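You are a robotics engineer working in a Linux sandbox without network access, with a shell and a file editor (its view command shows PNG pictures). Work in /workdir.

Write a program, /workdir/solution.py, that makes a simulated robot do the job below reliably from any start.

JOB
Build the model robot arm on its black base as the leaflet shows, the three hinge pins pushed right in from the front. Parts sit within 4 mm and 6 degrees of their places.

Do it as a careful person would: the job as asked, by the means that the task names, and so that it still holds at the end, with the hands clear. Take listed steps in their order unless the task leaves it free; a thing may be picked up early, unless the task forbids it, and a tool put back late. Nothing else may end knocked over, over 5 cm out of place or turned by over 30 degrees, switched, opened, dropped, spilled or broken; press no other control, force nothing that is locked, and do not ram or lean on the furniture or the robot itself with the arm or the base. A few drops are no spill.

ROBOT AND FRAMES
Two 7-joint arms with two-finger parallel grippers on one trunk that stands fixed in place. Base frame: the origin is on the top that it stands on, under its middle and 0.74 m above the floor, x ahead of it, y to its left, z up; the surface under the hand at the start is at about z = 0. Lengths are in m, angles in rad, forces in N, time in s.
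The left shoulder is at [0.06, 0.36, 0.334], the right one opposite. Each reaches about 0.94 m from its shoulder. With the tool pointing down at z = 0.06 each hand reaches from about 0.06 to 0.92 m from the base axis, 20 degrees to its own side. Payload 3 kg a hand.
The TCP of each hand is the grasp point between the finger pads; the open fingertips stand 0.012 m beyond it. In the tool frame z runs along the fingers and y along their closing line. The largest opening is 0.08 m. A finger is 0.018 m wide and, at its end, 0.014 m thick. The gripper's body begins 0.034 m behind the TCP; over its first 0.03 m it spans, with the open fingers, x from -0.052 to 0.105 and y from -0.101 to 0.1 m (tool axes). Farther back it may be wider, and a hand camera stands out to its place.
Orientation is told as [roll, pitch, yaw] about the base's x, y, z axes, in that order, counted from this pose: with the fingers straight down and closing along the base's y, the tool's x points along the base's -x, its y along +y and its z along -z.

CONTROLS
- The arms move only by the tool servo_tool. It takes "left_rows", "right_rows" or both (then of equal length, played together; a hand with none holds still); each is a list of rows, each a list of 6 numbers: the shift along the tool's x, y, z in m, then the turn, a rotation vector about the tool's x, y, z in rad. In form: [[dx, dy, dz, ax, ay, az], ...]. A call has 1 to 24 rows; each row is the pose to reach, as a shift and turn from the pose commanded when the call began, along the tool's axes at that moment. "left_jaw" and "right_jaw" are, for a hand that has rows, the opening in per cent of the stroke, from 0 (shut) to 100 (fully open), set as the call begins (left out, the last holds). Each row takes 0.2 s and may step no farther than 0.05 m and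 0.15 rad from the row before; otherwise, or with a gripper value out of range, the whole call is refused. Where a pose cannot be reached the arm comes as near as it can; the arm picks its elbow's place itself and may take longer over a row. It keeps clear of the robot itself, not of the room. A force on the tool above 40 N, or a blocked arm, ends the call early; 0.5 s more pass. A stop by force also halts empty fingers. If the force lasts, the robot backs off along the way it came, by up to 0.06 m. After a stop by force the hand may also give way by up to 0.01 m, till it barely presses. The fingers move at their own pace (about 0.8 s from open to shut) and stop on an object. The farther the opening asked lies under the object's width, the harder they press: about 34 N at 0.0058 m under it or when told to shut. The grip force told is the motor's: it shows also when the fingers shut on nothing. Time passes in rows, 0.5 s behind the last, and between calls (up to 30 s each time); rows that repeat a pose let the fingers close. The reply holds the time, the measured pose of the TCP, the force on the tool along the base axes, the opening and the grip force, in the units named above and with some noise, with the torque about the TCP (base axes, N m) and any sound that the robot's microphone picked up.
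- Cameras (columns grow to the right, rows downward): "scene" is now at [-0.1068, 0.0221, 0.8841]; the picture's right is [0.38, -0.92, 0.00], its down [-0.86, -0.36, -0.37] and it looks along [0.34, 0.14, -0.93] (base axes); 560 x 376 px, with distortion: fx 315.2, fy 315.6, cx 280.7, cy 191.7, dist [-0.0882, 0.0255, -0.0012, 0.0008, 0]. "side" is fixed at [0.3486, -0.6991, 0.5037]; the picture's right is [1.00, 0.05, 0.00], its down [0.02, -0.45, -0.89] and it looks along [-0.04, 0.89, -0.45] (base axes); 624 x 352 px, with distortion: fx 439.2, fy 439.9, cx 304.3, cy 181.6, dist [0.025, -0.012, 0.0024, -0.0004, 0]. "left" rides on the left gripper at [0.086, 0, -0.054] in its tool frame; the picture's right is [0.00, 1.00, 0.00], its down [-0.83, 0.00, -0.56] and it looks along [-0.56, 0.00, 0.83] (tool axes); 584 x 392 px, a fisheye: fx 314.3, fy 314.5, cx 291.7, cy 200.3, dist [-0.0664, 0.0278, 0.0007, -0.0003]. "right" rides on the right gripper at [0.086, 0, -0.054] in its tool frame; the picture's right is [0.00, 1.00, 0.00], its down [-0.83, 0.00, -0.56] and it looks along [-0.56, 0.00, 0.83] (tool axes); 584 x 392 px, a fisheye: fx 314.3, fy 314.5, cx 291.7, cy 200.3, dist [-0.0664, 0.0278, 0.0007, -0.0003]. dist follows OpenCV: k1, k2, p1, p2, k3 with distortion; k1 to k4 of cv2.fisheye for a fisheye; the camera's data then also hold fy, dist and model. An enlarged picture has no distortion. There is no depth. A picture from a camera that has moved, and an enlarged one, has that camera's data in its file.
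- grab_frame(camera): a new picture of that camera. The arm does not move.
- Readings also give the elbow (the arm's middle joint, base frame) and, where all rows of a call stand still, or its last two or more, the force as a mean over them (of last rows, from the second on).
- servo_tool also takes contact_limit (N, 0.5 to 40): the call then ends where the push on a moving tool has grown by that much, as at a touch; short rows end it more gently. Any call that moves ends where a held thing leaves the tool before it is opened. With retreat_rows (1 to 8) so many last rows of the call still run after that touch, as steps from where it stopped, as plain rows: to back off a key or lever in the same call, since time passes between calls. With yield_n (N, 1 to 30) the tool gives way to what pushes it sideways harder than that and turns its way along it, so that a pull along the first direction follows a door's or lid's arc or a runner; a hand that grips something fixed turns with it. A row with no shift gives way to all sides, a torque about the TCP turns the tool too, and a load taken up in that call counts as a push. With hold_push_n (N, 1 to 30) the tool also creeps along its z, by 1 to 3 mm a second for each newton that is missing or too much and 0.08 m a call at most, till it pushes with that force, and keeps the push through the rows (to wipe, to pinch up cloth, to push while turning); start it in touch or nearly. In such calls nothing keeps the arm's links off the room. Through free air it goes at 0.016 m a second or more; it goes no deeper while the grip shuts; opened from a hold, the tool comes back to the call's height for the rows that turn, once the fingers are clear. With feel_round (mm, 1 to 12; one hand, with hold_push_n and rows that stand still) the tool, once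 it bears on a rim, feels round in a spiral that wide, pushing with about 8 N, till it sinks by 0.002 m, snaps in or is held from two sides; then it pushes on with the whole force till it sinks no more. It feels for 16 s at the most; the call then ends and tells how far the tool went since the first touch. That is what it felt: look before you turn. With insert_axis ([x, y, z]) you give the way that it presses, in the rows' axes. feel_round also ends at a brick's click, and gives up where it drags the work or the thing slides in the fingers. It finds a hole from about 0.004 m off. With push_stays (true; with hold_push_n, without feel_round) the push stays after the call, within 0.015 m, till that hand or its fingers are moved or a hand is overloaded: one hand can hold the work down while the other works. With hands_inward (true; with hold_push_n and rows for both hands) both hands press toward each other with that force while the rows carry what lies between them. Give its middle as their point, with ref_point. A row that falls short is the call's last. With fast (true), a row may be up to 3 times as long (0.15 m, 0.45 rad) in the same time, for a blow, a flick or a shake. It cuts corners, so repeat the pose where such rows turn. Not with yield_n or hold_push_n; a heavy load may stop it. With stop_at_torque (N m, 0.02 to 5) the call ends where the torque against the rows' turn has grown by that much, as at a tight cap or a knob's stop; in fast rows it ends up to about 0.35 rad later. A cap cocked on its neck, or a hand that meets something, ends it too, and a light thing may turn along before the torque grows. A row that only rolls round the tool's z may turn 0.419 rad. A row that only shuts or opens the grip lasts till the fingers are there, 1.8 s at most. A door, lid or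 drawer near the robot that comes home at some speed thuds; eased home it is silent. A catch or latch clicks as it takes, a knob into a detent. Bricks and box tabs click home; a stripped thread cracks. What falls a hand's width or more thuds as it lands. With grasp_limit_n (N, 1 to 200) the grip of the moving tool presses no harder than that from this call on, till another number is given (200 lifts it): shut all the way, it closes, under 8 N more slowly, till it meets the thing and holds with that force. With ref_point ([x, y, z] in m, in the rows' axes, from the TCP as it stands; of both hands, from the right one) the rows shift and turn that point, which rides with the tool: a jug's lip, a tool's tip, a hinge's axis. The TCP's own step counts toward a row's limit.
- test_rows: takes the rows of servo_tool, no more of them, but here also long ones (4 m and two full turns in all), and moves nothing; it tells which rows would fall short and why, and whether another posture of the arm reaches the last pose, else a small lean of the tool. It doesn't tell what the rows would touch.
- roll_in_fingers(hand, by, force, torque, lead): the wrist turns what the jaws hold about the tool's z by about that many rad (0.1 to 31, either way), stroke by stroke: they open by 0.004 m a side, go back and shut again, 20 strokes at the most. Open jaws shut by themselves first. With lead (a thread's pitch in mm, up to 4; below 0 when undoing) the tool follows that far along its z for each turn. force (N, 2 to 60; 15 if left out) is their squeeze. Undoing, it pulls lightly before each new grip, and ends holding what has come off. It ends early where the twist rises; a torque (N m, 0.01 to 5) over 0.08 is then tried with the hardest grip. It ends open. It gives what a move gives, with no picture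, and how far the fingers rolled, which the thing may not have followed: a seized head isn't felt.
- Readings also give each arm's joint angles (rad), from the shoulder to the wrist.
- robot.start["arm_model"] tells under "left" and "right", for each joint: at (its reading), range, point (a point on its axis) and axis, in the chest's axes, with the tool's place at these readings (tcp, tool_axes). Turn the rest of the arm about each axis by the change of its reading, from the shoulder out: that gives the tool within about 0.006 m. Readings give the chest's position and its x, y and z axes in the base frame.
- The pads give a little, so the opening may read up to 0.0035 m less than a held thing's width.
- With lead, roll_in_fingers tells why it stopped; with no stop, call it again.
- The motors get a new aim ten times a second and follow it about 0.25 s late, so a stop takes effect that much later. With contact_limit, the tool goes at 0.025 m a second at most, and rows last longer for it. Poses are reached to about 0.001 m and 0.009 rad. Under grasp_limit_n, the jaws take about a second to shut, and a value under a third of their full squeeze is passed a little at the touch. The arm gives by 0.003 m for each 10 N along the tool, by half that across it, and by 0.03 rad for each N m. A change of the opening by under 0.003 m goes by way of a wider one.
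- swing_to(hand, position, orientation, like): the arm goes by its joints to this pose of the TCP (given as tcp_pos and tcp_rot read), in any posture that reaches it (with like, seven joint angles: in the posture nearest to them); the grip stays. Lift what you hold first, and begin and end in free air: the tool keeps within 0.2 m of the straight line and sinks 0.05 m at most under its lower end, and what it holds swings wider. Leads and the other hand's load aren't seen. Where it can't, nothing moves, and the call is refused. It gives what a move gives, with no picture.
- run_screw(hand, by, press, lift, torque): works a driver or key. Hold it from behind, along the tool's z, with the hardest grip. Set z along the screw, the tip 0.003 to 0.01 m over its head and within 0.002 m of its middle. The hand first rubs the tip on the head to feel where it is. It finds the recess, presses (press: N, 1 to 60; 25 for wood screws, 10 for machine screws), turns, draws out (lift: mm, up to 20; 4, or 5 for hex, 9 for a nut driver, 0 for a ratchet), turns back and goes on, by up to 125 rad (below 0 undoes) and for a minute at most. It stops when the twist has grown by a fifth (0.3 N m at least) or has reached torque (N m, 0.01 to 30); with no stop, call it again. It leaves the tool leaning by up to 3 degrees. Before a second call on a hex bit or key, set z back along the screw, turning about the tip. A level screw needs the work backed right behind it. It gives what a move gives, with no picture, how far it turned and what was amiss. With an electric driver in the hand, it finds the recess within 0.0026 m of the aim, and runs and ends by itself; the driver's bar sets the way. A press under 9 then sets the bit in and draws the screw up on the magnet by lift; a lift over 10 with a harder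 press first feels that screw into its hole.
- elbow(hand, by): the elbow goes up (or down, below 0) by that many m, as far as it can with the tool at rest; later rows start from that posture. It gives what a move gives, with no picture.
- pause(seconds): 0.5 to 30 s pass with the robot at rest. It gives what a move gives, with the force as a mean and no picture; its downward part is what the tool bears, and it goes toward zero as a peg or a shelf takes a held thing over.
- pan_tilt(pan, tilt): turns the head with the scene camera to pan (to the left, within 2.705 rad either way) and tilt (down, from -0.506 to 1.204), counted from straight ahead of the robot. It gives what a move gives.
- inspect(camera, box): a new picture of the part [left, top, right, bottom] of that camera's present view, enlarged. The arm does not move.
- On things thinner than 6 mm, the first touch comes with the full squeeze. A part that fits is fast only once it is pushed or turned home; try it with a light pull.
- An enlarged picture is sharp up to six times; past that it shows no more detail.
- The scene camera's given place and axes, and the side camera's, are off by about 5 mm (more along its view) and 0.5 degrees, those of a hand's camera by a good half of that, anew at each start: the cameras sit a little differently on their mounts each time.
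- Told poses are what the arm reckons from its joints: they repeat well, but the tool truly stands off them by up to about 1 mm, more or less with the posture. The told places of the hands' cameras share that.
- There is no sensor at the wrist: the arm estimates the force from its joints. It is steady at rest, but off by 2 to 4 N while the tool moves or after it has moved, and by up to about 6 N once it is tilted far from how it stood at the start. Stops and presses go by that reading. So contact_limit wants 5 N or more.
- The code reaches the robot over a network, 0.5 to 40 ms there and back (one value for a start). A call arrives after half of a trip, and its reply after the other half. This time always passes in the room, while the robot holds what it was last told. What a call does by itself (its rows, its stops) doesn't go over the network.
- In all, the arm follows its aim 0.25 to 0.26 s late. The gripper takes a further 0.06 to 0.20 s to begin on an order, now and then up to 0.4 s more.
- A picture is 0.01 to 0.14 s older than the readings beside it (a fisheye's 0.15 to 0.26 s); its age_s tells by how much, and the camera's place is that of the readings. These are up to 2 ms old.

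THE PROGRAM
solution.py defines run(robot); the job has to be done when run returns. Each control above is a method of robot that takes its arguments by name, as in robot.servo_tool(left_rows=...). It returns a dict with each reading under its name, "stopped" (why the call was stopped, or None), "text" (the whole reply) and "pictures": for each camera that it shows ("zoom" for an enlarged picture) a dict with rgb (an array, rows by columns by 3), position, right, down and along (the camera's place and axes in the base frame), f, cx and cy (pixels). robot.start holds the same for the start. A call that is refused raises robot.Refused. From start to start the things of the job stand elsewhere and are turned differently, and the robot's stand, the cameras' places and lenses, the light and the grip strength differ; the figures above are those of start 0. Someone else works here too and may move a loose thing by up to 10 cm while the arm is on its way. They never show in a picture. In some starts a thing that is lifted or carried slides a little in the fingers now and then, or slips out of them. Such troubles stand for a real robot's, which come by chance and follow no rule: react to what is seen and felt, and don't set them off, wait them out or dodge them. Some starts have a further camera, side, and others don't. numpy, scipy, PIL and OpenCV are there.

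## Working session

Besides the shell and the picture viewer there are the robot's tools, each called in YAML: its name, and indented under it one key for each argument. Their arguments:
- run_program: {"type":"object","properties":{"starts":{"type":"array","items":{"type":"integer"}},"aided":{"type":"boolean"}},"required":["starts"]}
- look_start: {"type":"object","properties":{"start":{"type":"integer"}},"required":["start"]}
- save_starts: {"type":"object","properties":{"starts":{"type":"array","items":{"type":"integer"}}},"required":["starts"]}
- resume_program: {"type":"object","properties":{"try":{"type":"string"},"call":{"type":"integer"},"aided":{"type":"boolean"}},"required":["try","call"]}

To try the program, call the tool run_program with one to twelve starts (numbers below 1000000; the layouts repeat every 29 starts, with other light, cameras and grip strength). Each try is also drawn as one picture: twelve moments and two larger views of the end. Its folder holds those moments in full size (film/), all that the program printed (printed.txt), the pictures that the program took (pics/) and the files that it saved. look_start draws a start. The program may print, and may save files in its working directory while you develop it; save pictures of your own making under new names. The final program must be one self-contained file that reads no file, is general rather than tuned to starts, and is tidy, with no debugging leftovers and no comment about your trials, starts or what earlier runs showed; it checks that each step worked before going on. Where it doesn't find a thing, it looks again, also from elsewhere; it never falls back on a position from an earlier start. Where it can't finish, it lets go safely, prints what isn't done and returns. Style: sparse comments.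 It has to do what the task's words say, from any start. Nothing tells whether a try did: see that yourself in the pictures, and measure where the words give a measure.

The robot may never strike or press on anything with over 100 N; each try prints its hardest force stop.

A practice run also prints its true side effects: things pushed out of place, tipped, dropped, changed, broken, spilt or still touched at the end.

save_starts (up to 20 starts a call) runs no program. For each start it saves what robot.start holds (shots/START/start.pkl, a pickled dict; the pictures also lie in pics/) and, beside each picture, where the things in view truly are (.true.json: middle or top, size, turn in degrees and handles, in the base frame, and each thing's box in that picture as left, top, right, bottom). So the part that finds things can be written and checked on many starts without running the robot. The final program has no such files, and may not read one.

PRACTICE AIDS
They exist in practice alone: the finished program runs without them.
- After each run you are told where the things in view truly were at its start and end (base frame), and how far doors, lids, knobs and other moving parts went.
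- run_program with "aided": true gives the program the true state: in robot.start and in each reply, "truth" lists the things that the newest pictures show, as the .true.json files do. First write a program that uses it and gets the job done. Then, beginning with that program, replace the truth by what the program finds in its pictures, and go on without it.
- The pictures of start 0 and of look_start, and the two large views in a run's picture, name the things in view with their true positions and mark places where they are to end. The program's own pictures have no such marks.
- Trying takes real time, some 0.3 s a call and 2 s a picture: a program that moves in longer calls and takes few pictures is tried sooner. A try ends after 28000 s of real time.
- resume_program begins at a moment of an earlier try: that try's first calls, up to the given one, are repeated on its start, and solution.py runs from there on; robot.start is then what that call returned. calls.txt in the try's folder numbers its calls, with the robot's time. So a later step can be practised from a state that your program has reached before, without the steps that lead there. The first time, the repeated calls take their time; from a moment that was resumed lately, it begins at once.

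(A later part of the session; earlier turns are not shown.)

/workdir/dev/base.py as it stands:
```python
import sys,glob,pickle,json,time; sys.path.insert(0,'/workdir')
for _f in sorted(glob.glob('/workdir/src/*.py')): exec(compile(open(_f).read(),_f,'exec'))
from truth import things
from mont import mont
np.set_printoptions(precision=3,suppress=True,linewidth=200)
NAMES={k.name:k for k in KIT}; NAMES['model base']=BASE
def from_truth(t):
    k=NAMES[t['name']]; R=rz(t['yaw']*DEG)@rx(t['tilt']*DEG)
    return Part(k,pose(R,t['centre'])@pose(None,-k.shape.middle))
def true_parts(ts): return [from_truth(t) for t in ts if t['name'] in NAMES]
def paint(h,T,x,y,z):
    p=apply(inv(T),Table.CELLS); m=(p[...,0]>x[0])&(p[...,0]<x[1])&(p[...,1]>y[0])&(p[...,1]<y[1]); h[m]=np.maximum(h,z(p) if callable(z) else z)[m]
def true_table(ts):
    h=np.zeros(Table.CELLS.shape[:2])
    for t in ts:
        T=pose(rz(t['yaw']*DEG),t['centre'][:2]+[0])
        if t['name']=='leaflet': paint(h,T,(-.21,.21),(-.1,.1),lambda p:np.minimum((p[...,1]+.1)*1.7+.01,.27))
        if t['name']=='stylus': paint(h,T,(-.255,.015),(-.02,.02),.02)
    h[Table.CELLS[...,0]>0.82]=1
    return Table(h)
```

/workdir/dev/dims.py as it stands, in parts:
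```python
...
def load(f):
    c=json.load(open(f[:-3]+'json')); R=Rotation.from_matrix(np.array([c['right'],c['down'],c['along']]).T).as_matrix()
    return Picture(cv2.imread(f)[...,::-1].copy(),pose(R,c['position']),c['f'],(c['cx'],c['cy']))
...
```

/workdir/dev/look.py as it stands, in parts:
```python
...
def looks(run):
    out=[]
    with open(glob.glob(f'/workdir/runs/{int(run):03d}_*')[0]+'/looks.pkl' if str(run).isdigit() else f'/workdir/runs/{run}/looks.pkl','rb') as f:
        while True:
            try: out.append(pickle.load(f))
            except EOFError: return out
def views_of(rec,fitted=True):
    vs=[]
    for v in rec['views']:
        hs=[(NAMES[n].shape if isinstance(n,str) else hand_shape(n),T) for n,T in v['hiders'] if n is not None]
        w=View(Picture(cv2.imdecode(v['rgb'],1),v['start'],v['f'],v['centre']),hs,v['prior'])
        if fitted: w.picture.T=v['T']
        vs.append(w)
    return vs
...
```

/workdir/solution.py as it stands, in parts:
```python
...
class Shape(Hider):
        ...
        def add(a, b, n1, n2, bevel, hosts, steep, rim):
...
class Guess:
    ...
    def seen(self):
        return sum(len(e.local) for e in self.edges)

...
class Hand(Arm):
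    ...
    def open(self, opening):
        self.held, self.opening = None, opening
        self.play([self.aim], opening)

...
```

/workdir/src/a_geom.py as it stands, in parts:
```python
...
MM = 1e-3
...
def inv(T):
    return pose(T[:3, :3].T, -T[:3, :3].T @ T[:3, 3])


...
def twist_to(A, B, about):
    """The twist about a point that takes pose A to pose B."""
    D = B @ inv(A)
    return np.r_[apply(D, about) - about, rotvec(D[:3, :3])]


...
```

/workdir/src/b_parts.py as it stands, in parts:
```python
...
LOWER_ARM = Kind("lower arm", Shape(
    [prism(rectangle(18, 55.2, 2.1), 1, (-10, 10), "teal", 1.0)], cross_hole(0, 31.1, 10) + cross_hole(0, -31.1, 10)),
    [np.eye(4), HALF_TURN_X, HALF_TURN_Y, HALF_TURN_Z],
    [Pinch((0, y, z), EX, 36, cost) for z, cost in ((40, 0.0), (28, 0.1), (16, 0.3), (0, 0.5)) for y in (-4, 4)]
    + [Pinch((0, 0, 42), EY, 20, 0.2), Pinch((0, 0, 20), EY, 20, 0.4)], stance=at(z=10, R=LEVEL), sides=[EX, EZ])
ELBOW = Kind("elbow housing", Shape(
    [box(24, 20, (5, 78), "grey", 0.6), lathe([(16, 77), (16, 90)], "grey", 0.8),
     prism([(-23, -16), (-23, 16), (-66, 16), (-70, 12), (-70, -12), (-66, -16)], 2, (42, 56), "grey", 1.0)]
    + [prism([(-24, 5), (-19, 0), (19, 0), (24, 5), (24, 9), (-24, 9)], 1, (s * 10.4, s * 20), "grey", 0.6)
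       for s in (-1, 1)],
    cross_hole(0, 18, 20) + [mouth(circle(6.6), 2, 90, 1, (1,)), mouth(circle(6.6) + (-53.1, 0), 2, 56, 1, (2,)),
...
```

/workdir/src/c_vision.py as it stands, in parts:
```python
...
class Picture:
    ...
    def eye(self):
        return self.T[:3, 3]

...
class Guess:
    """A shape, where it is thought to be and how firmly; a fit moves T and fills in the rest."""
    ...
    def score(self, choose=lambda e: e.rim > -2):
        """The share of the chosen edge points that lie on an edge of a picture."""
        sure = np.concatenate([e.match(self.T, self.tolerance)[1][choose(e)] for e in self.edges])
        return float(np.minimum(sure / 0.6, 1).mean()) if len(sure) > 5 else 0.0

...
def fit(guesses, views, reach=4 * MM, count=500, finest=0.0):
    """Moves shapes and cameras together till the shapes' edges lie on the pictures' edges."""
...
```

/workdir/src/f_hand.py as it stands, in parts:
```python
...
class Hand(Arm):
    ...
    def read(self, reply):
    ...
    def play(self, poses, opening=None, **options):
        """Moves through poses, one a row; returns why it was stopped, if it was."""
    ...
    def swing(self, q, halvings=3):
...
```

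```bash
cd /workdir; cat > dev/log.sh <<'EOF'
#!/bin/bash
# dev/log.sh RUN_start [width] : short log
grep -hv "kept\|swing.* $\|calib \|found\|matched\|still\|starts\|play.*{} err.*w [0-9.]*  $\|_jaw.*w [0-9.]*  $\|: 10} err.*w [0-9.]*  $" /workdir/runs/$1*/log.txt | sed 's/  */ /g; s/contact_limit/cl/; s/stopped in row \([0-9]*\) (.* hand): the force on the tool changed.*/TOUCH \1/; s/\([0-9]\.[0-9]\)[0-9]\([] ]\)/\1\2/g' | cut -c1-${2:-170}
EOF
dev/log.sh 026_start2 | head -120
```

```text
 7 calibrated [-8.7 2.9 -0.1 -0.7 2.7 6.9] [[-4.1 -0.3 -6.2 1.6 3.0 5.3] [ 0.6 -0.8 0.4 2.4 0.9 3.8]] sd [0.1 0.1 0.3 0.6 0.6 2.8 0.4 0.4 1.4 1.5 2.1 2.4 0.4 0.3 1.4 1.2 
 19 survey 1 3 lacking []
 20 spot 0.752 315 [-1.0 -0.4 -0.0 8.8 2.2 24.0]
 20 twins [(0.76, 0.38), (0.68, 0.07), (0.72, 0.03), (0.68, 0.11)]
 20 direct dial ring 0.511
 20 STEP dial ring dial ring left fit [-0.1 -0.0 -0.9] [-0.1 0.0 -0.9] skew 0.000
 21 spot 0.997 376 [-0.0 -0.0 -0.1 -2.1 1.5 5.6]
 21 spot 0.996 376 [ 0.0 0.1 -0.2 -1.1 0.8 -0.7 ]
 22 vantage 1.057
 23 align [(0.89, 495), (0.94, 631)] held [ 0.3 -0.0 0.5 2.8 -5.6 -1.2] host [-0.1 0.3 -0.2 0.8 3.4 2.3]
 23 align [(0.8, 485), (0.83, 536)] held [ 0.3 -0.1 -0.3 -4.0 -2.0 0.9] host [ 0.2 0.4 0.0 0.0 -0.4 -0.9]
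 23 play left 13 {'cl': 5} err [-0.2 -0.4 1.6 -3.1 -1.5 -0.6] F [-0.5 -0.5 -0.8] w 0.058 TOUCH 13
 24 align [(0.9, 415), (0.89, 482)] held [-0.5 -0.1 0.4 0.0 1.9 -4.1] host [-0.4 -0.4 -0.1 -0.3 2.3 0.3]
 24 short 0.056 push 0.431 rel [-0.3 0.1 0.0 -1.3 -6.2 3.0]
 24 check dial ring 0.929 297 rel [-0.4 0.0 0.0 6.7 -1.1 14.2]
 24 direct turret -0.020
 24 STEP turret turret right fit [-0.3 0.0 -0.9] [ 0.0 0.3 -0.9] skew 0.000
 25 spot 0.927 386 [-0.5 -0.3 0.1 -1.1 -6.8 -0.5]
 25 spot 0.952 377 [ 0.2 0.0 0.2 0.3 -3.4 -2.3]
 25 vantage 1.322
 26 align [(0.91, 579), (0.9, 652)] held [ 0.5 0.2 -0.2 -2.1 -6.4 0.1 ] host [-0.0 -1.4 -0.1 -0.8 -2.0 -2.6 ]
 26 align [(0.9, 593), (0.95, 530)] held [-0.1 -0.0 -0.3 1.3 -5.5 -2.3] host [-0.0 0.2 0.4 -3.8 1.9 -1.1]
 26 play right 9 {'cl': 5} err [-0.1 0.3 2.1 1.6 -3.3 -0.7] F [-0.8 -0.2 1.3] w 0.046 TOUCH 9
 26 align [(0.9, 604), (0.95, 514)] held [ 0.2 0.0 0.1 2.4 -0.5 0.1] host [ 0.1 -0.0 0. 1.4 -0.8 0.1]
 26 short 0.504 push -1.358 rel [-0.0 0.2 0.5 1.1 -4.6 -1.8]
 27 check turret 0.957 470 rel [-0.1 0.0 0.1 0.6 -1.7 -7.0]
 27 direct lower arm 1.044
 27 STEP lower arm lower arm right fit [ 0.3 -0.0 -0.9] [ 0.1 0.9 -0.3] skew 0.000
 27 spot 0.948 250 [-0.7 0.0 -0.1 1.4 -3.1 0.6 ]
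 27 spot 0.953 250 [ 0.4 -0.1 -0.0 0.7 -0.7 0.2]
 27 vantage 0.629
 29 align [(0.95, 364), (0.87, 396)] held [-0.5 -0.4 -0.9 -2.7 6.2 -3.3] host [-0.3 -0.2 -0.4 1.4 1.7 -1.1]
 29 align [(0.89, 374), (0.88, 361)] held [ 0.0 -0.0 -0.0 1.9 -10.5 0.9] host [ 0.0 -0.1 -0.1 -0.2 3.3 6.9 ]
 29 play right 20 {'cl': 5} err [-0.0 -0.0 42.8 -0.5 0.6 -1.9] F [-2.6 -1. -0.9] w 0.036 TOUCH 4
 29 short 41.238 push 0.911 rel [ 0.2 0.2 41.2 0.6 -0.5 -1.9]
 29 play right 18 {'cl': 5} err [0.2 0.0 1.1 1.1 0.4 1.8] F [-2.4 -2.3 0.4] w 0.036 TOUCH 18
 29 align [(0.94, 238), (0.87, 349)] held [-0.1 0.2 0.2 -4.1 3.6 -0.3 ] host [ 0.3 -0.1 -0.4 7.4 -2.6 -8.8]
 29 short -0.052 push -0.525 rel [-0.0 -0.6 -0.0 3.8 -0.8 4.9]
 30 check lower arm 0.934 203 rel [ 0.1 -0.1 0.0 2.9 2.5 3.9]
 31 direct shoulder pin 2.038
 31 STEP shoulder pin hinge pin left fit [ 0.2 -0.0 -0.9] [-0.5 -0.1 -0.8] skew 0.000
 32 spot 0.962 173 [-0.2 0.3 -0.1 0.0 0.1 6.4]
 32 spot 0.987 172 [-0.1 -0.0 -0.1 -0.0 -0.6 0.6]
 33 vantage 1.577
 34 align [(0.89, 301), (0.94, 488)] held [ 1.1 -0.0 1.0 0.9 -6.7 -8.8] host [ -0.3 1.6 0.0 -8.3 -15.4 0.2]
 34 align [(0.93, 286), (0.95, 478)] held [-0.3 0.0 0.0 -0.9 -4.8 1.8] host [-0.1 0.1 -0.0 3.6 1.9 1.7 ]
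 34 play left 7 {'cl': 5} err [-0.2 0.3 -0.5 1.6 -0.0 -2.4] F [0.3 1.8 0.8] w 0.017 
 34 align [(0.94, 181), (0.94, 457)] held [-0.8 0.1 0.6 -2.1 14.0 1.9] host [-0.6 -0.1 -0.3 1.2 1.0 13.7]
 34 short 30.345 push -1.738 rel [ -0.0 -30.3 -0.0 12.8 -0. -11.0]
 34 play left 7 {'cl': 5} err [-0.0 0.1 -0.1 1.6 -0.0 -2.4] F [0.6 0.1 0.3] w 0.017 
 34 align [(0.95, 81), (0.95, 455)] held [ 0.6 0.0 -0.0 -0.1 2.8 -0.8] host [ 0.2 -0.0 -0.0 3.2 1.8 -2.2]
 34 short 13.762 push -0.133 rel [ 0.2 -13.7 0.5 17.8 -0. -6.6]
 34 play left 7 {'cl': 5} err [ 0.3 1.8 -0.1 1.6 -0.0 -2.4] F [ 0.6 0.4 -0.8] w 0.017 TOUCH 7
 35 align [(0.85, 27), (0.96, 481)] held [ 0.2 -0.0 -0.0 0.3 6.9 -1.2] host [ 0.3 -0.2 0.0 -1.5 5.1 -5.7]
 35 short -0.067 push -0.514 rel [ 0.1 0.0 0.9 20.8 0. 3.6]
 35 check shoulder pin 0.970 104 rel [-0.1 0.0 -0.6 6.4 -0. -2.7]
 36 direct elbow housing 1.233
 36 STEP elbow housing elbow housing left fit [-0.5 0.4 -0.7] [ 0.6 -0.1 -0.7] skew 0.000
 36 spot 0.919 219 [-0.6 -0.2 -0.1 0.9 0.4 -1.2]
 36 spot 0.867 224 [-0.1 0.1 -0.1 0.6 0.3 -0.2]
 36 halved 3 left [0.044, -0.51, -0.01, 2.82, -1.682, 0.415, -0.283] [-0.226, -0.612, 0.572, 2.656, -2.581, -0.36, -0.256]
 36 vantage 1.307
 37 align [(0.94, 328), (0.87, 148)] held [-1.2 -0.4 0.0 -2.7 6.1 0.0] host [-0.5 0.5 0.1 -3.5 -5.0 -1.7]
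 37 align [(0.91, 326), (0.8, 126)] held [ 0.0 0.2 0.0 2.5 -4.3 6.6] host [ 0.0 -0.0 -0.3 6.2 5.5 -4.4]
 38 play left 19 {'cl': 5} err [-0.2 0.1 1.4 4.2 -1.3 -1.9] F [ 0.1 0.5 -0.1] w 0.040 
 38 align [(0.93, 359), (0.95, 21)] held [-0.2 -0.0 0.0 -2.8 0.6 -6.3] host [ 0.0 0.0 -0. -0.4 -1.6 0.9]
 38 short -0.046 push 0.049 rel [-0.1 0.0 -0.0 -1.6 0.4 0.0]
 38 check elbow housing 0.919 295 rel [-0.3 0.1 -0.0 3.4 2.9 -0.3 ]
 39 direct elbow pin 2.438
 39 STEP elbow pin hinge pin left fit [ 0.3 -0.0 -0.9] [-0.4 0.4 -0.8] skew 0.000
 39 spot 0.973 177 [ 0.0 -0.0 -0.0 0. -0.0 -3. ]
 39 spot 0.960 171 [ 0.2 0.1 -0.0 0.0 0.1 -0.7]
 40 vantage 1.509
 41 align [(0.91, 191), (0.9, 647)] held [-0.1 -0.6 1.2 -2.6 7.5 8.9] host [-0.7 -0.5 0.0 0.1 -6.6 -7.8]
 41 align [(0.89, 177), (0.89, 632)] held [ 0.3 -0.1 0.0 -0.9 -3.8 1.1] host [-0.7 0.2 0.1 -1.8 3.1 1.2]
 41 play left 7 {'cl': 5} err [ 0.3 0.4 -0.5 -0.0 1.3 -0.6] F [-0.4 -1. 0.1] w 0.017 
 41 align [(0.83, 96), (0.89, 645)] held [-0.6 -0.2 0.5 -0.0 11.6 0.0] host [ 0.2 -0.0 -0.3 0.0 0.2 -5.9]
 41 short 28.973 push -1.125 rel [ -0.1 -28.9 -0.1 9.7 -0. -0.6 ]
 41 play left 7 {'cl': 5} err [-0.0 0.5 -0.3 -0.0 1.3 -0.6] F [ 0.4 -0.8 -0.3] w 0.017 
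 41 align [(0.77, 20), (0.86, 594)] held [ 0.2 -0. -0.7 -0.1 -4.0 0.2] host [-0.0 0.4 0.3 1.2 -6.2 0.4 ]
 41 short 13.452 push -0.552 rel [ -0.3 -13.4 0.0 3.7 0. 0.7]
 41 play left 6 {'cl': 5} err [-0.1 -0.1 -0.2 -1.9 2. 0.3] F [-0.6 -2.7 -0.9] w 0.017 
 41 align [(0.79, 12), (0.84, 565)] held [ 0.6 0.0 -0.1 -0.6 5.8 1.8] host [ -0.0 1.9 0.2 -13.7 1.7 9.3]
 42 short 0.212 push -2.817 rel [ 0.5 -0.2 0.6 21.5 -0. -13.3]
 42 check elbow pin 0.860 104 rel [ 0.2 -0.0 -0.5 0.6 -0. -8.9]
 43 direct base motor 1.795
 43 STEP base motor axis motor right fit [ 0.3 0.4 -0.8] [ 0.5 -0.1 -0.8] skew 0.000
 43 spot 0.952 274 [-0.8 0.0 0.2 1.8 1.4 3.1]
 43 spot 0.934 273 [-0.2 -0.4 0.1 1.6 -0.1 -5.7]
 45 MISHAP the right arm cannot follow its path
 45 direct base motor 1.571
 45 STEP base motor axis motor right fit [ 0.5 -0.1 -0.8] [ 0.5 -0.1 -0.8] skew 0.000
 45 MISHAP the right arm cannot follow its path
 45 direct base motor 1.571
 45 STEP base motor axis motor right fit [ 0.5 -0.1 -0.8] [ 0.5 -0.1 -0.8] skew 0.000
 45 MISHAP the right arm cannot follow its path
 45 direct base motor 1.571
 45 STEP base motor axis motor right fit [ 0.5 -0.1 -0.8] [ 0.5 -0.1 -0.8] skew 0.000
 45 MISHAP the right arm cannot follow its path
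 45 direct base motor 1.571
 45 STEP base motor axis motor right fit [ 0.5 -0.1 -0.8] [ 0.5 -0.1 -0.8] skew 0.000
 45 MISHAP the right arm cannot follow its path
 45 direct base motor 1.571
 45 STEP base motor axis motor right fit [ 0.5 -0.1 -0.8] [ 0.5 -0.1 -0.8] skew 0.000
 45 MISHAP the right arm cannot follow its path
```

```bash
cd /workdir; dev/log.sh 026_start1 | sed -n '/STEP elbow/,$p' | head -70; cat > dev/calls.py <<'EOF'
import pickle,sys,glob
def calls(run):
    out=[]
    with open(glob.glob(f'/workdir/runs/{run}*')[0]+'/calls.pkl','rb') as f:
        while True:
            try: out.append(pickle.load(f))
            except EOFError: return out
if __name__=='__main__':
    C=calls(sys.argv[1]); seen=set()
    for i,(n,a,r) in enumerate(C):
        t=r if isinstance(r,str) else r.get('text','')
        if (n=='test_rows' and 'fall short' in t or isinstance(r,str)) and t not in seen: seen.add(t); print(i,n,t[:600])
EOF
python dev/calls.py 026_start2; ls -la --time-style=full-iso runs/026_start1/ runs/026_start2 solution.py
```

```text
 35 STEP elbow housing elbow housing left fit [ 0. -0. -1.] [ 0. 0. -1.] skew 0.000
 35 spot 0.964 280 [ 0.2 -0.4 0.1 5.4 3.1 4.0]
 35 spot 0.941 289 [-0.2 -0.0 0.0 2.0 -0.6 1.4]
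 35 vantage 1.334
 36 align [(0.63, 400), (0.81, 125)] held [ -4.4 0.3 0.8 -0.5 -17.4 2.7 ] host [-0.7 -0.7 0.4 2.0 16.3 -3.7]
 36 direct elbow housing -0.386
 36 STEP elbow housing elbow housing left fit [-0.0 0. -1. ] [-0.0 0. -1. ] skew 0.000
 36 vantage 1.527
 38 align [(0.88, 532), (0.95, 194)] held [ 3.4 0.3 -1.3 -3.7 20.7 -3.8] host [ 0.8 -0.1 -0.6 -12.5 -13.3 17.3]
 38 direct elbow housing -0.386
 38 STEP elbow housing elbow housing left fit [ 0.0 -0.0 -1. ] [ 0.0 -0.0 -1. ] skew 0.000
 38 vantage 1.405
 39 align [(0.62, 411), (0.82, 125)] held [ -3.5 0.0 1.4 6.6 -20.9 16.8] host [ -1.0 -0.0 0.6 10.5 13.2 -14.0]
 39 direct elbow housing -0.386
 39 STEP elbow housing elbow housing left fit [-0.0 0. -1. ] [-0.0 0. -1. ] skew 0.000
 39 vantage 1.468
 40 align [(0.88, 518), (0.95, 194)] held [ 3.3 -0.2 -1.6 -6.5 19.7 -17.1] host [ 1.0 0.1 -0.5 -12.5 -13.3 12.8]
 40 direct elbow housing -0.386
 40 STEP elbow housing elbow housing left fit [ 0. -0.0 -1. ] [ 0. -0.0 -1. ] skew 0.000
 40 vantage 1.407
 41 align [(0.64, 408), (0.79, 125)] held [ -3.1 -0.1 1.5 5.2 -20.3 5.8] host [ -1.0 -0.1 0.6 12.2 11.9 -11.7]
 42 align [(0.69, 453), (0.84, 92)] held [ 0.3 -0.1 -0.2 0.6 -1.3 1.6] host [-0.4 0.0 0.2 -3.9 -6.6 -2.9]
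 43 align [(0.68, 453), (0.84, 94)] held [ 0.0 0.4 -0.1 2.4 -5.5 -2.3] host [ -0.1 0.0 0.0 6.2 -11.4 3.3]
 45 align [(0.72, 447), (0.87, 94)] held [ 1.0 -0.2 -0.4 -2.4 6.6 -3.1] host [-0.0 0.0 -0.0 -3.1 -6.2 0.9]
 45 play left 19 {'cl': 5} err [-0.0 -0.8 37. -1.1 -0.5 0.7] F [ 0.4 -2.3 -0.9] w 0.040 TOUCH 6
 45 short 35.949 push 0.898 rel [ 0.4 -0.8 35.9 -1.2 -0.3 0.7]
 45 play left 15 {'cl': 5} err [-0.8 0.3 37.3 -2.2 -6.3 0. ] F [ 0.7 -0.6 -0.8] w 0.040 TOUCH 3
 45 short 35.867 push 0.808 rel [ 0.8 -0.6 35.8 -4.2 -6.3 0.8]
 45 play left 15 {'cl': np.int64(7)} err [-0.4 -0.4 37.3 0.9 0.1 0. ] F [ 0.8 -0.8 0.1] w 0.040 TOUCH 3
 45 short 35.867 push -0.091 rel [ 0.8 -0.9 35.8 -3.2 -6.3 0.8]
 45 align [(0.78, 442), (0.88, 93)] held [ 0.2 0.2 0.0 -0.2 -2.0 2.2] host [ 0.1 -0.0 -0.2 0.3 -4.2 -0.7]
 45 play left 19 {'cl': 5} err [-0.4 -0.2 37.7 3.5 5.2 -0.7 ] F [ 1.1 -1.4 -0.2] w 0.040 TOUCH 6
 45 short 36.524 push 0.215 rel [-0.2 0.2 36.5 4.1 4.8 -0.7]
 45 play left 16 {'cl': 5} err [-0.4 -0.5 37.7 0. 0. 0. ] F [ 1.4 -1.3 0.7] w 0.040 TOUCH 3
 45 short 36.222 push -0.679 rel [-0.1 -0.1 36.2 4.1 4.8 -0.7]
 45 play left 16 {'cl': np.int64(7)} err [-0.9 0.6 37.8 -4.7 -2.5 0.0] F [ 1. -2.1 0.8] w 0.040 TOUCH 3
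 45 short 36.324 push -0.789 rel [-0.0 0.1 36.3 -0.8 2.8 -0.6]
 45 align [(0.74, 442), (0.87, 94)] held [-0.0 0.0 -0.3 -2.2 0.5 -3.5] host [-0.0 -0.0 -0.1 1.6 -7.1 3.4]
 45 align [(0.75, 443), (0.84, 93)] held [ 0.0 -0.1 0.2 2.7 -1.8 0.0] host [-0.1 0.0 -0.0 -4.1 -2.4 -0.9]
 45 play left 19 {'cl': 5} err [-1.0 -0.2 37.6 -2.5 -1.4 2.2] F [ 0.8 -2.5 -0.6] w 0.040 TOUCH 6
 45 short 36.138 push 0.619 rel [ 1.3 -0.5 36.1 -2.6 -1.1 2.3]
 45 play left 16 {'cl': 5} err [-1.3 0.2 37.7 0.9 0.1 0.0] F [ 2.1 -2.1 -0.2] w 0.040 TOUCH 3
 45 short 36.247 push 0.256 rel [ 1.0 -0.1 36.2 -1.6 -1.1 2.3]
 45 play left 16 {'cl': np.int64(7)} err [-1.2 -0.0 37.5 -2.3 -5.3 -0.0] F [ 1.9 -1.6 -0.5] w 0.040 TOUCH 3
 45 short 36.060 push 0.551 rel [ 1.3 -0.4 36.0 -4.6 -6.1 2.3]
 46 align [(0.68, 434), (0.86, 93)] held [-1.1 -0.1 0.4 -0.7 -2.8 3.7 ] host [ 0.0 -0.3 -0.1 2.9 -2.7 1.4]
 48 align [(0.72, 431), (0.85, 94)] held [ 0.3 0.0 0.0 3.2 0. -6.3 ] host [ 0.0 0.2 -0.1 2.2 -5.5 3.6]
 48 play left 18 {'cl': 5} err [-0.6 -0.6 37.2 4.4 10.4 -4.1] F [ 0.8 -0.7 0.6] w 0.040 TOUCH 5
 48 short 36.585 push -0.575 rel [-1.5 0.0 36.5 5.5 9.7 -4.3]
 48 play left 16 {'cl': 5} err [-1.3 0.3 37.8 -4.6 -3.5 -0.0] F [ 0. -1.1 -0.4] w 0.040 TOUCH 3
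 48 short 36.380 push 0.393 rel [-1.1 0.1 36.3 0.5 6.8 -4.2]
 48 play left 16 {'cl': np.int64(7)} err [-1.3 -0.1 37.8 7.1 -1.1 0.0] F [ 0.8 -2.4 1. ] w 0.040 TOUCH 3
 48 short 36.385 push -0.986 rel [-0.8 0.9 36.3 7.5 4.7 -4.3]
 49 align [(0.7, 433), (0.82, 94)] held [-0.1 -0.2 -0.0 -1.8 -2.1 2.8] host [ 0.0 -0.2 -0.1 -3.2 -6.5 -4.3]
 50 align [(0.68, 431), (0.85, 94)] held [-0.2 0.0 -0.2 0.4 -0.1 1.3] host [ 0.1 0.1 -0.2 3.0 -8.3 1.4]
 51 align [(0.69, 436), (0.87, 92)] held [-0.3 0.0 0.4 -0.7 1.6 1.8] host [-0.4 -0. 0.3 -5.7 -6.9 -9.2]
 51 play left 19 {'cl': 5} err [-3.2 -0.2 42.6 0.6 6.2 -0.3 ] F [ 0.3 -1. -2.2] w 0.040 TOUCH 3
 51 short 41.049 push 2.214 rel [-1.5 1.1 41.0 1.3 6.1 -0.3]
 51 play left 18 {'cl': 5} err [-1.3 0.1 37.2 -8.1 -7.9 -0.2] F [ 0.2 -1.1 -1. ] w 0.040 TOUCH 5
 51 short 35.803 push 1.010 rel [ 0.0 0.2 35.8 -7.6 -0.9 -0.1]
 51 play left 15 {'cl': 5} err [-2.0 -0.0 37.3 1.4 5.1 0.0] F [ 0.7 -1.9 -0.6] w 0.040 TOUCH 2
 51 short 35.889 push 0.640 rel [-0.4 0.3 35.8 -5.6 4.1 -0.1]
 51 play left 15 {'cl': np.int64(7)} err [-2.8 -0.0 37.1 1.8 -7.8 -0.9] F [ 1.3 -1.9 -0.4] w 0.040 TOUCH 3
 51 short 35.744 push 0.475 rel [-0.2 0.4 35.7 -4.7 -3.8 -1.2]
 51 align [(0.73, 444), (0.91, 99)] held [ 1.1 0.3 -0.5 -0.1 4.5 1.1] host [ 0.4 0.0 -0.5 5.4 -7.4 10.0]
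 51 align [(0.74, 432), (0.86, 95)] held [ 0.5 -0.2 -0.2 0.6 -2.1 -5.9] host [ 0.2 0.2 -0.3 6.9 -5.0 5.5]
 52 play left 19 {'cl': 5} err [-2.8 0.0 38.3 -2.5 2.1 4.2 ] F [ 1.2 -1.9 -0.5] w 0.040 TOUCH 5
 52 short 37.073 push 0.558 rel [-0.3 -0.8 37.0 -1.9 2.4 4.3]
 52 play left 16 {'cl': 5} err [-2.0 -1.0 38.6 6.4 4.8 -0.6] F [ 1. -1.6 -0.7] w 0.040 TOUCH 3
 52 short 37.236 push 0.747 rel [-0.1 -0.7 37.2 5.0 6.4 3.1]
255 swing_to it found no way there; nothing moved
343 test_rows right hand would fall short: row 4 (row 4: the arm would meet the other arm; short by 0.013 m and 0.0 rad; no clear posture reaches the last pose from here; it does with the tool turned by [-0.122, 0.209, -0.105] rad about the base axes)
-rw-r--r-- 1 agent agent 112564 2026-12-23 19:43:04.661998008 +0000 solution.py

runs/026_start1/:
total 28596
drwxr-xr-x  4 agent agent     4096 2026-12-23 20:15:07.901767789 +0000 .
drwxr-xr-x 46 agent agent     4096 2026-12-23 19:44:18.881700209 +0000 ..
-rw-r--r--  1 agent agent  2806650 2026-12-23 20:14:21.882105747 +0000 calls.pkl
-rw-r--r--  1 agent agent    15513 1970-01-01 00:00:00.000000000 +0000 calls.txt
drwxr-xr-x  2 agent agent     4096 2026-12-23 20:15:07.833767786 +0000 film
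-rw-r--r--  1 agent agent  1540105 1970-01-01 00:00:00.000000000 +0000 film.png
-rw-r--r--  1 agent agent    93296 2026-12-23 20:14:21.882105747 +0000 log.txt
-rw-r--r--  1 agent agent 21973473 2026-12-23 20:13:38.397764517 +0000 looks.pkl
-rw-r--r--  1 agent agent  1342286 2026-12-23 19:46:18.125881116 +0000 map.pkl
drwxr-xr-x  2 agent agent    20480 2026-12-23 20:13:38.329125463 +0000 pics
-rw-r--r--  1 agent agent        0 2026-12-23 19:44:19.369700226 +0000 printed.txt
-rw-r--r--  1 agent agent   112564 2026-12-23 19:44:18.774586070 +0000 solution.py
-rw-r--r--  1 agent agent  1331964 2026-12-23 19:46:18.197704569 +0000 survey1.pkl

runs/026_start2:
total 13548
drwxr-xr-x  4 agent agent    4096 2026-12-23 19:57:42.813729592 +0000 .
drwxr-xr-x 46 agent agent    4096 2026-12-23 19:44:18.881700209 +0000 ..
-rw-r--r--  1 agent agent 1364268 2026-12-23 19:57:17.117778897 +0000 calls.pkl
-rw-r--r--  1 agent agent    7576 1970-01-01 00:00:00.000000000 +0000 calls.txt
drwxr-xr-x  2 agent agent    4096 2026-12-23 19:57:42.773729590 +0000 film
-rw-r--r--  1 agent agent 1540686 1970-01-01 00:00:00.000000000 +0000 film.png
-rw-r--r--  1 agent agent   31827 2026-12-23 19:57:17.117778897 +0000 log.txt
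-rw-r--r--  1 agent agent 7971096 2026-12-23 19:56:03.241725952 +0000 looks.pkl
-rw-r--r--  1 agent agent 1342286 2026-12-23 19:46:26.227284864 +0000 map.pkl
drwxr-xr-x  2 agent agent   12288 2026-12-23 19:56:03.160530726 +0000 pics
-rw-r--r--  1 agent agent       0 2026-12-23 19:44:19.482358918 +0000 printed.txt
-rw-r--r--  1 agent agent  112564 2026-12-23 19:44:18.888859953 +0000 solution.py
-rw-r--r--  1 agent agent 1447417 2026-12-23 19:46:26.327286018 +0000 survey1.pkl
```

```bash
cd /workdir; export OMP_NUM_THREADS=1 OPENBLAS_NUM_THREADS=1; grep -n "kept.*elbow" runs/026_start1/log.txt | head -8; python dev/look.py 026_start1 30 31 35; python - <<'EOF'
import os,glob,json
import numpy as np
fs=sorted(glob.glob('/workdir/runs/026_start2/pics/*.png'),key=os.path.getmtime)
t=np.array([os.path.getmtime(f) for f in fs]); d=np.diff(t); print(len(fs),t[-1]-t[0],np.percentile(d,[10,25,50,75,90]))
EOF
```

```text
249:   36   kept 40 align elbow housing
260:   38   kept 41 align elbow housing
269:   39   kept 42 align elbow housing
279:   40   kept 43 align elbow housing
288:   41   kept 44 align elbow housing
292:   42   kept 45 align elbow housing
296:   43   kept 46 align elbow housing
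300:   45   kept 47 align elbow housing
114 0.0 [0. 0. 0. 0. 0.]
```

View /tmp/look.png

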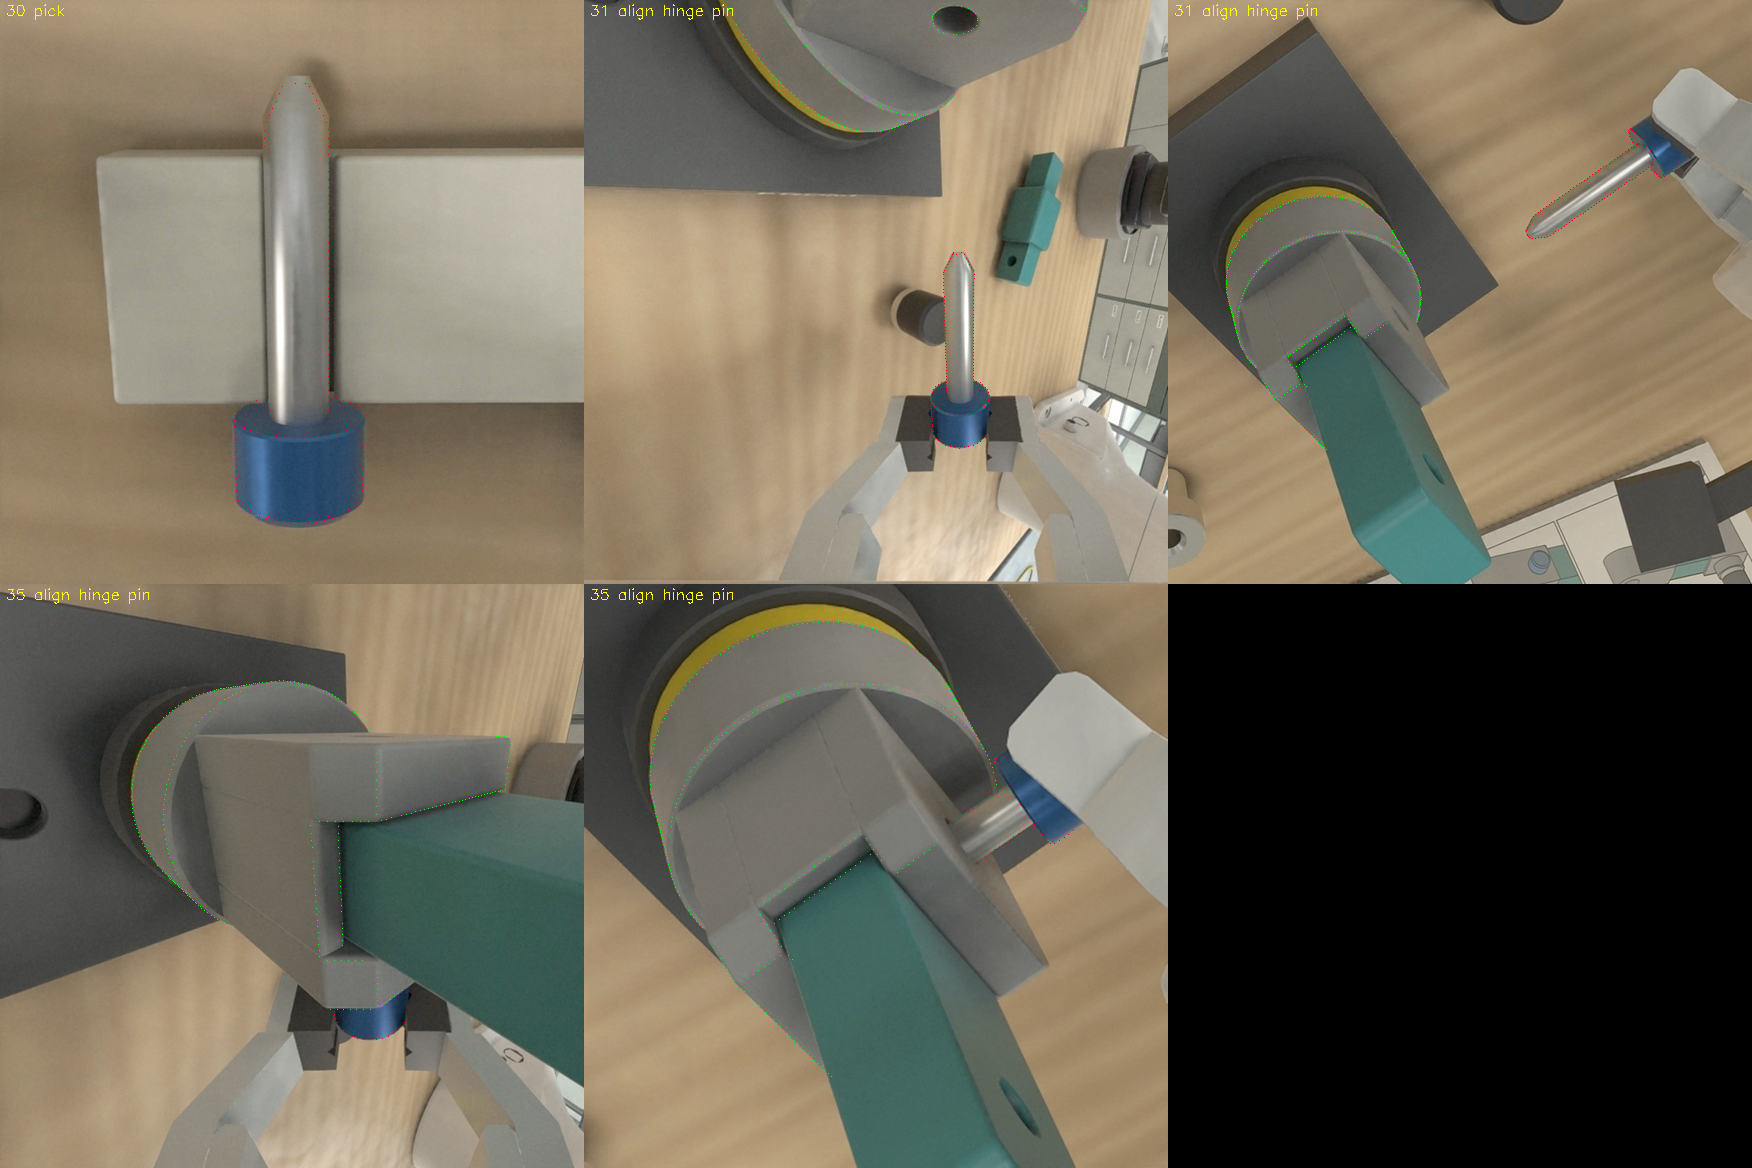

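```bash
cd /workdir; export OMP_NUM_THREADS=1 OPENBLAS_NUM_THREADS=1; python dev/look.py 026_start1 40 41 46
```

```text
(no output)
```

View /tmp/look.png

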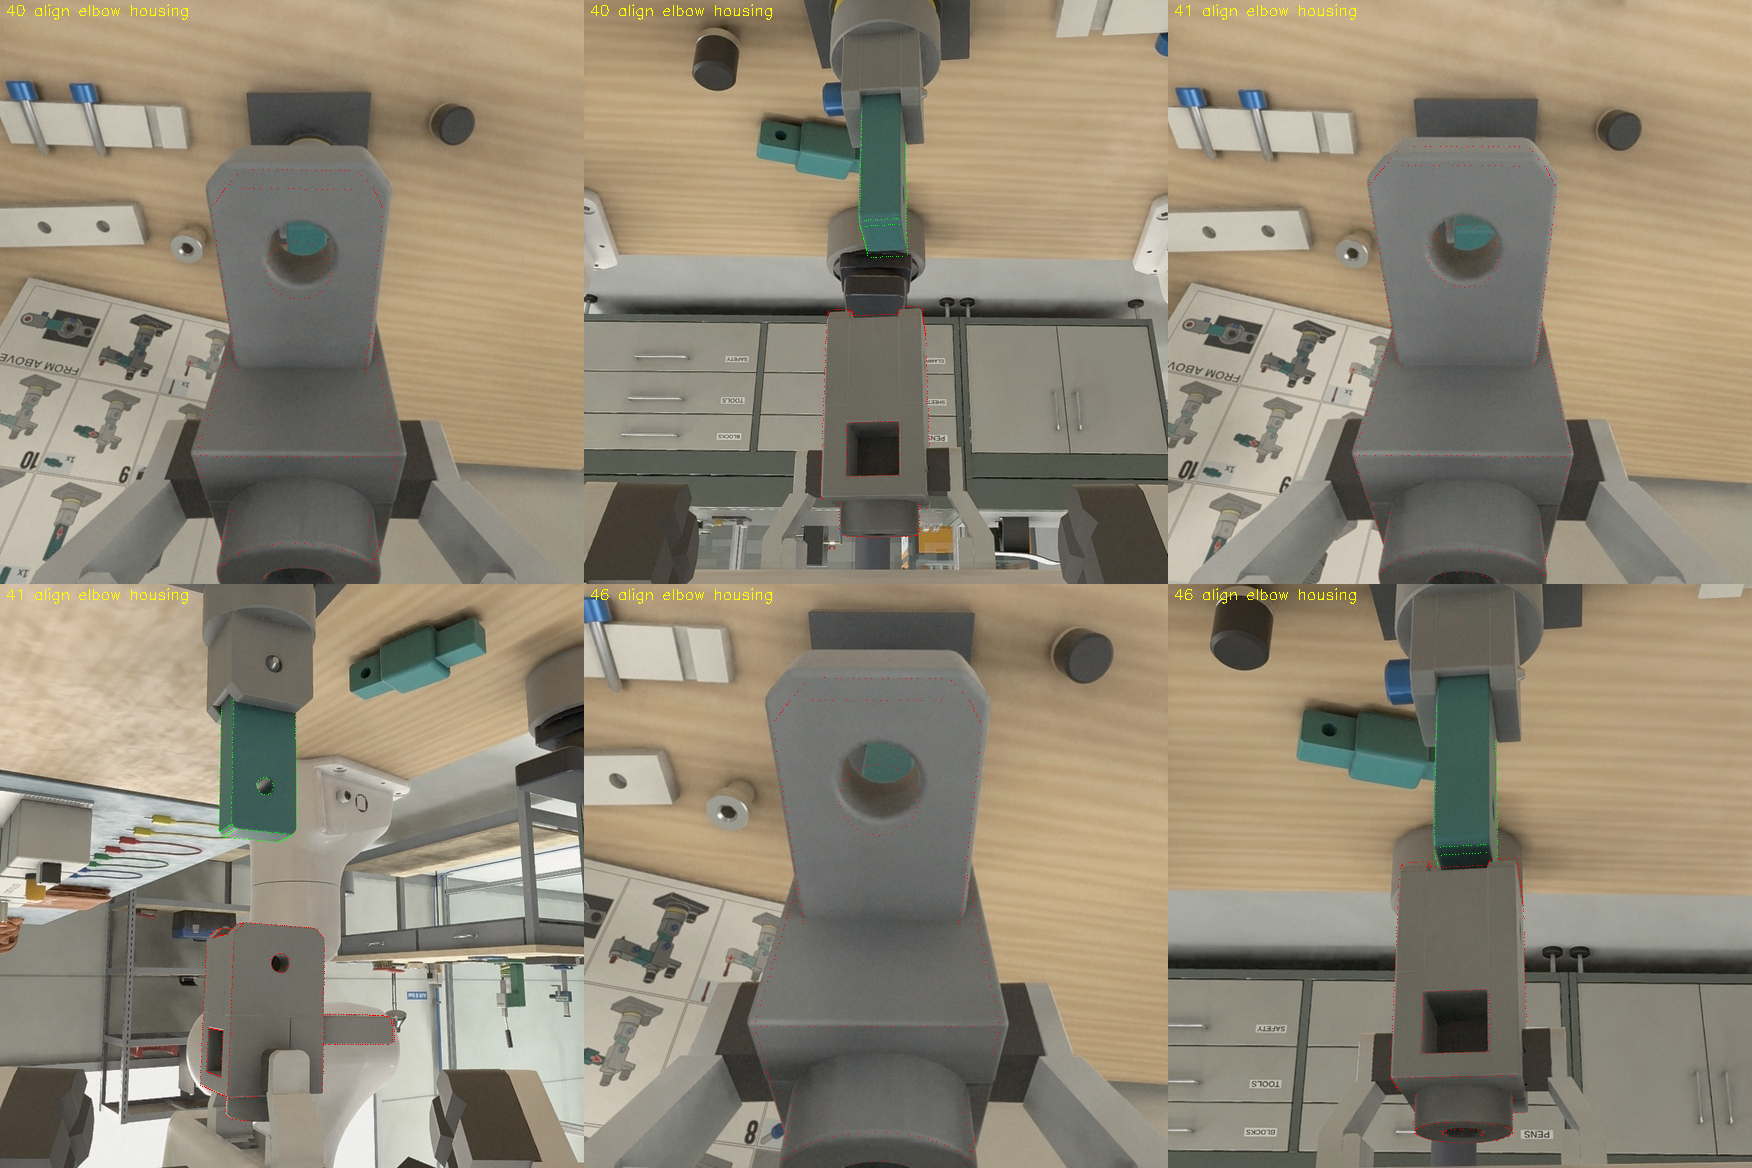

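```bash
cd /workdir; export OMP_NUM_THREADS=1 OPENBLAS_NUM_THREADS=1; sed -n 243,275p runs/026_start1/log.txt | cut -c1-220 | grep -v "swing\|play"; cat > /tmp/a.py <<'EOF'
import sys; sys.argv=['x']
exec(open('/workdir/dev/look.py').read())
def note(*a): pass
L=looks('026_start1')
for i in (40,41,42,46):
    r=L[i]; H=r['more']['hand']; print(i,[ (inv(H)@g[k])[:3,3]*1e3 for g in r['guesses'][:1] for k in (1,2)], [twist_to(v['start'],v['T'],v['start'][:3,3])*1e3 for v in r['views']])
good=inv(L[41]['more']['hand'])@L[41]['guesses'][0][2]
for i in (40,46):
  r=L[i]; H=r['more']['hand']
  for reach in (2,3.5,6):
    for use in ([0],[1],[0,1]):
        vs=[views_of(r,False)[k] for k in use]
        gs=[Guess(ELBOW.shape,H@good,r['guesses'][0][3],r['guesses'][0][4]),Guess(LOWER_ARM.shape,r['guesses'][1][1],r['guesses'][1][3])]
        fit(gs,vs,reach*MM); print(i,reach,use,[round(g.score(),2) for g in gs],np.kron(np.eye(2),H[:3,:3].T)@twist_to(H@good,gs[0].T,gs[0].about)*1e3)
EOF
python /tmp/a.py
```

```text
   35   vantage 1.334
   36     starts [(0.63, 248), (0.67, 250)] 12
   36   align [(0.63, 400), (0.81, 125)] held [ -4.47   0.31   0.8   -0.56 -17.4    2.7 ] host [-0.72 -0.77  0.42  2.05 16.32 -3.71]
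   36   kept 40 align elbow housing
   36   direct elbow housing -0.386
   36 STEP elbow housing elbow housing left fit [-0.03  0.   -1.  ] [-0.03  0.   -1.  ] skew 0.000
   36   vantage 1.527
   37     starts [(0.82, 326), (0.82, 327)] 2
   38   align [(0.88, 532), (0.95, 194)] held [ 3.49  0.32 -1.36 -3.7  20.7  -3.84] host [  0.89  -0.14  -0.67 -12.55 -13.35  17.37]
   38   kept 41 align elbow housing
   38   direct elbow housing -0.386
   38 STEP elbow housing elbow housing left fit [ 0.01 -0.01 -1.  ] [ 0.01 -0.01 -1.  ] skew 0.000
   38   vantage 1.405
   39     starts [(0.63, 251), (0.67, 251)] 2
   39   align [(0.62, 411), (0.82, 125)] held [ -3.5    0.05   1.4    6.61 -20.91  16.88] host [ -1.06  -0.01   0.61  10.5   13.23 -14.06]
   39   kept 42 align elbow housing
   39   direct elbow housing -0.386
   39 STEP elbow housing elbow housing left fit [-0.03  0.   -1.  ] [-0.03  0.   -1.  ] skew 0.000
   39   vantage 1.468
40 [array([-5.605,  0.592, 68.903]), array([-5.597,  0.348, 69.289])] [array([-0.028,  0.199, -0.059,  0.227,  0.48 ,  0.257]), array([ 0.242, -0.148,  0.03 , -0.036, -1.385,  0.272])]
41 [array([-1.099,  0.541, 68.823]), array([-0.739,  0.928, 68.031])] [array([ 0.002, -0.076, -0.032, -0.086, -0.193,  0.117]), array([-0.225,  0.079,  0.431,  0.969,  1.365, -0.327])]
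42 [array([-5.455,  0.769, 69.03 ]), array([-5.605,  0.524, 69.411])] [array([-0.013,  0.086, -0.081,  0.222,  0.334,  0.687]), array([ 0.307, -0.275, -0.009, -0.543, -1.181, -0.398])]
46 [array([-5.492,  0.24 , 68.897]), array([-5.547,  0.308, 68.885])] [array([-0.003, -0.051, -0.028, -0.08 ,  0.435,  0.132]), array([ 0.102, -0.215,  0.101, -0.094, -0.635, -0.02 ])]
40 2 [0] [0.87, 0.0] [ 0.215 -0.009 -0.208  0.052  5.549  1.118]
40 2 [1] [0.86, 0.8] [-0.342  0.099  1.501  1.713 -6.861  2.514]
40 2 [0, 1] [0.7, 0.8] [ -2.11   -0.01    0.835   1.934 -12.269   5.346]
40 3.5 [0] [0.87, 0.0] [ 0.217 -0.007 -0.214 -0.133  5.329  1.022]
40 3.5 [1] [0.89, 0.81] [-0.313  0.098  1.647  1.209 -8.708  2.382]
40 3.5 [0, 1] [0.71, 0.8] [ -2.126  -0.001   0.838   1.989 -11.835   4.905]
40 6 [0] [0.87, 0.0] [ 0.215 -0.008 -0.212 -0.248  5.354  1.003]
40 6 [1] [0.9, 0.81] [-0.311  0.094  1.635  1.523 -8.44   1.962]
40 6 [0, 1] [0.73, 0.78] [ -1.945   0.025   0.682   1.184 -12.205   4.297]
46 2 [0] [0.8, 0.0] [ 0.168  0.235 -0.255  1.923 -3.781 -0.516]
46 2 [1] [0.92, 0.84] [ -0.382   0.075   1.199   3.892 -17.324  -0.513]
46 2 [0, 1] [0.74, 0.85] [ -1.905   0.169   0.571   5.308 -21.697   0.775]
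46 3.5 [0] [0.8, 0.0] [ 0.092  0.246 -0.176  2.115 -2.752 -0.471]
46 3.5 [1] [0.92, 0.85] [ -0.385   0.075   1.194   3.84  -17.44   -0.631]
46 3.5 [0, 1] [0.73, 0.84] [ -1.902   0.146   0.591   5.281 -21.712   0.008]
46 6 [0] [0.79, 0.0] [ 0.072  0.246 -0.222  1.195 -4.453 -0.835]
46 6 [1] [0.92, 0.84] [ -0.385   0.076   1.201   3.89  -17.278  -0.313]
46 6 [0, 1] [0.72, 0.84] [ -1.89    0.129   0.603   5.086 -21.015  -1.284]
```

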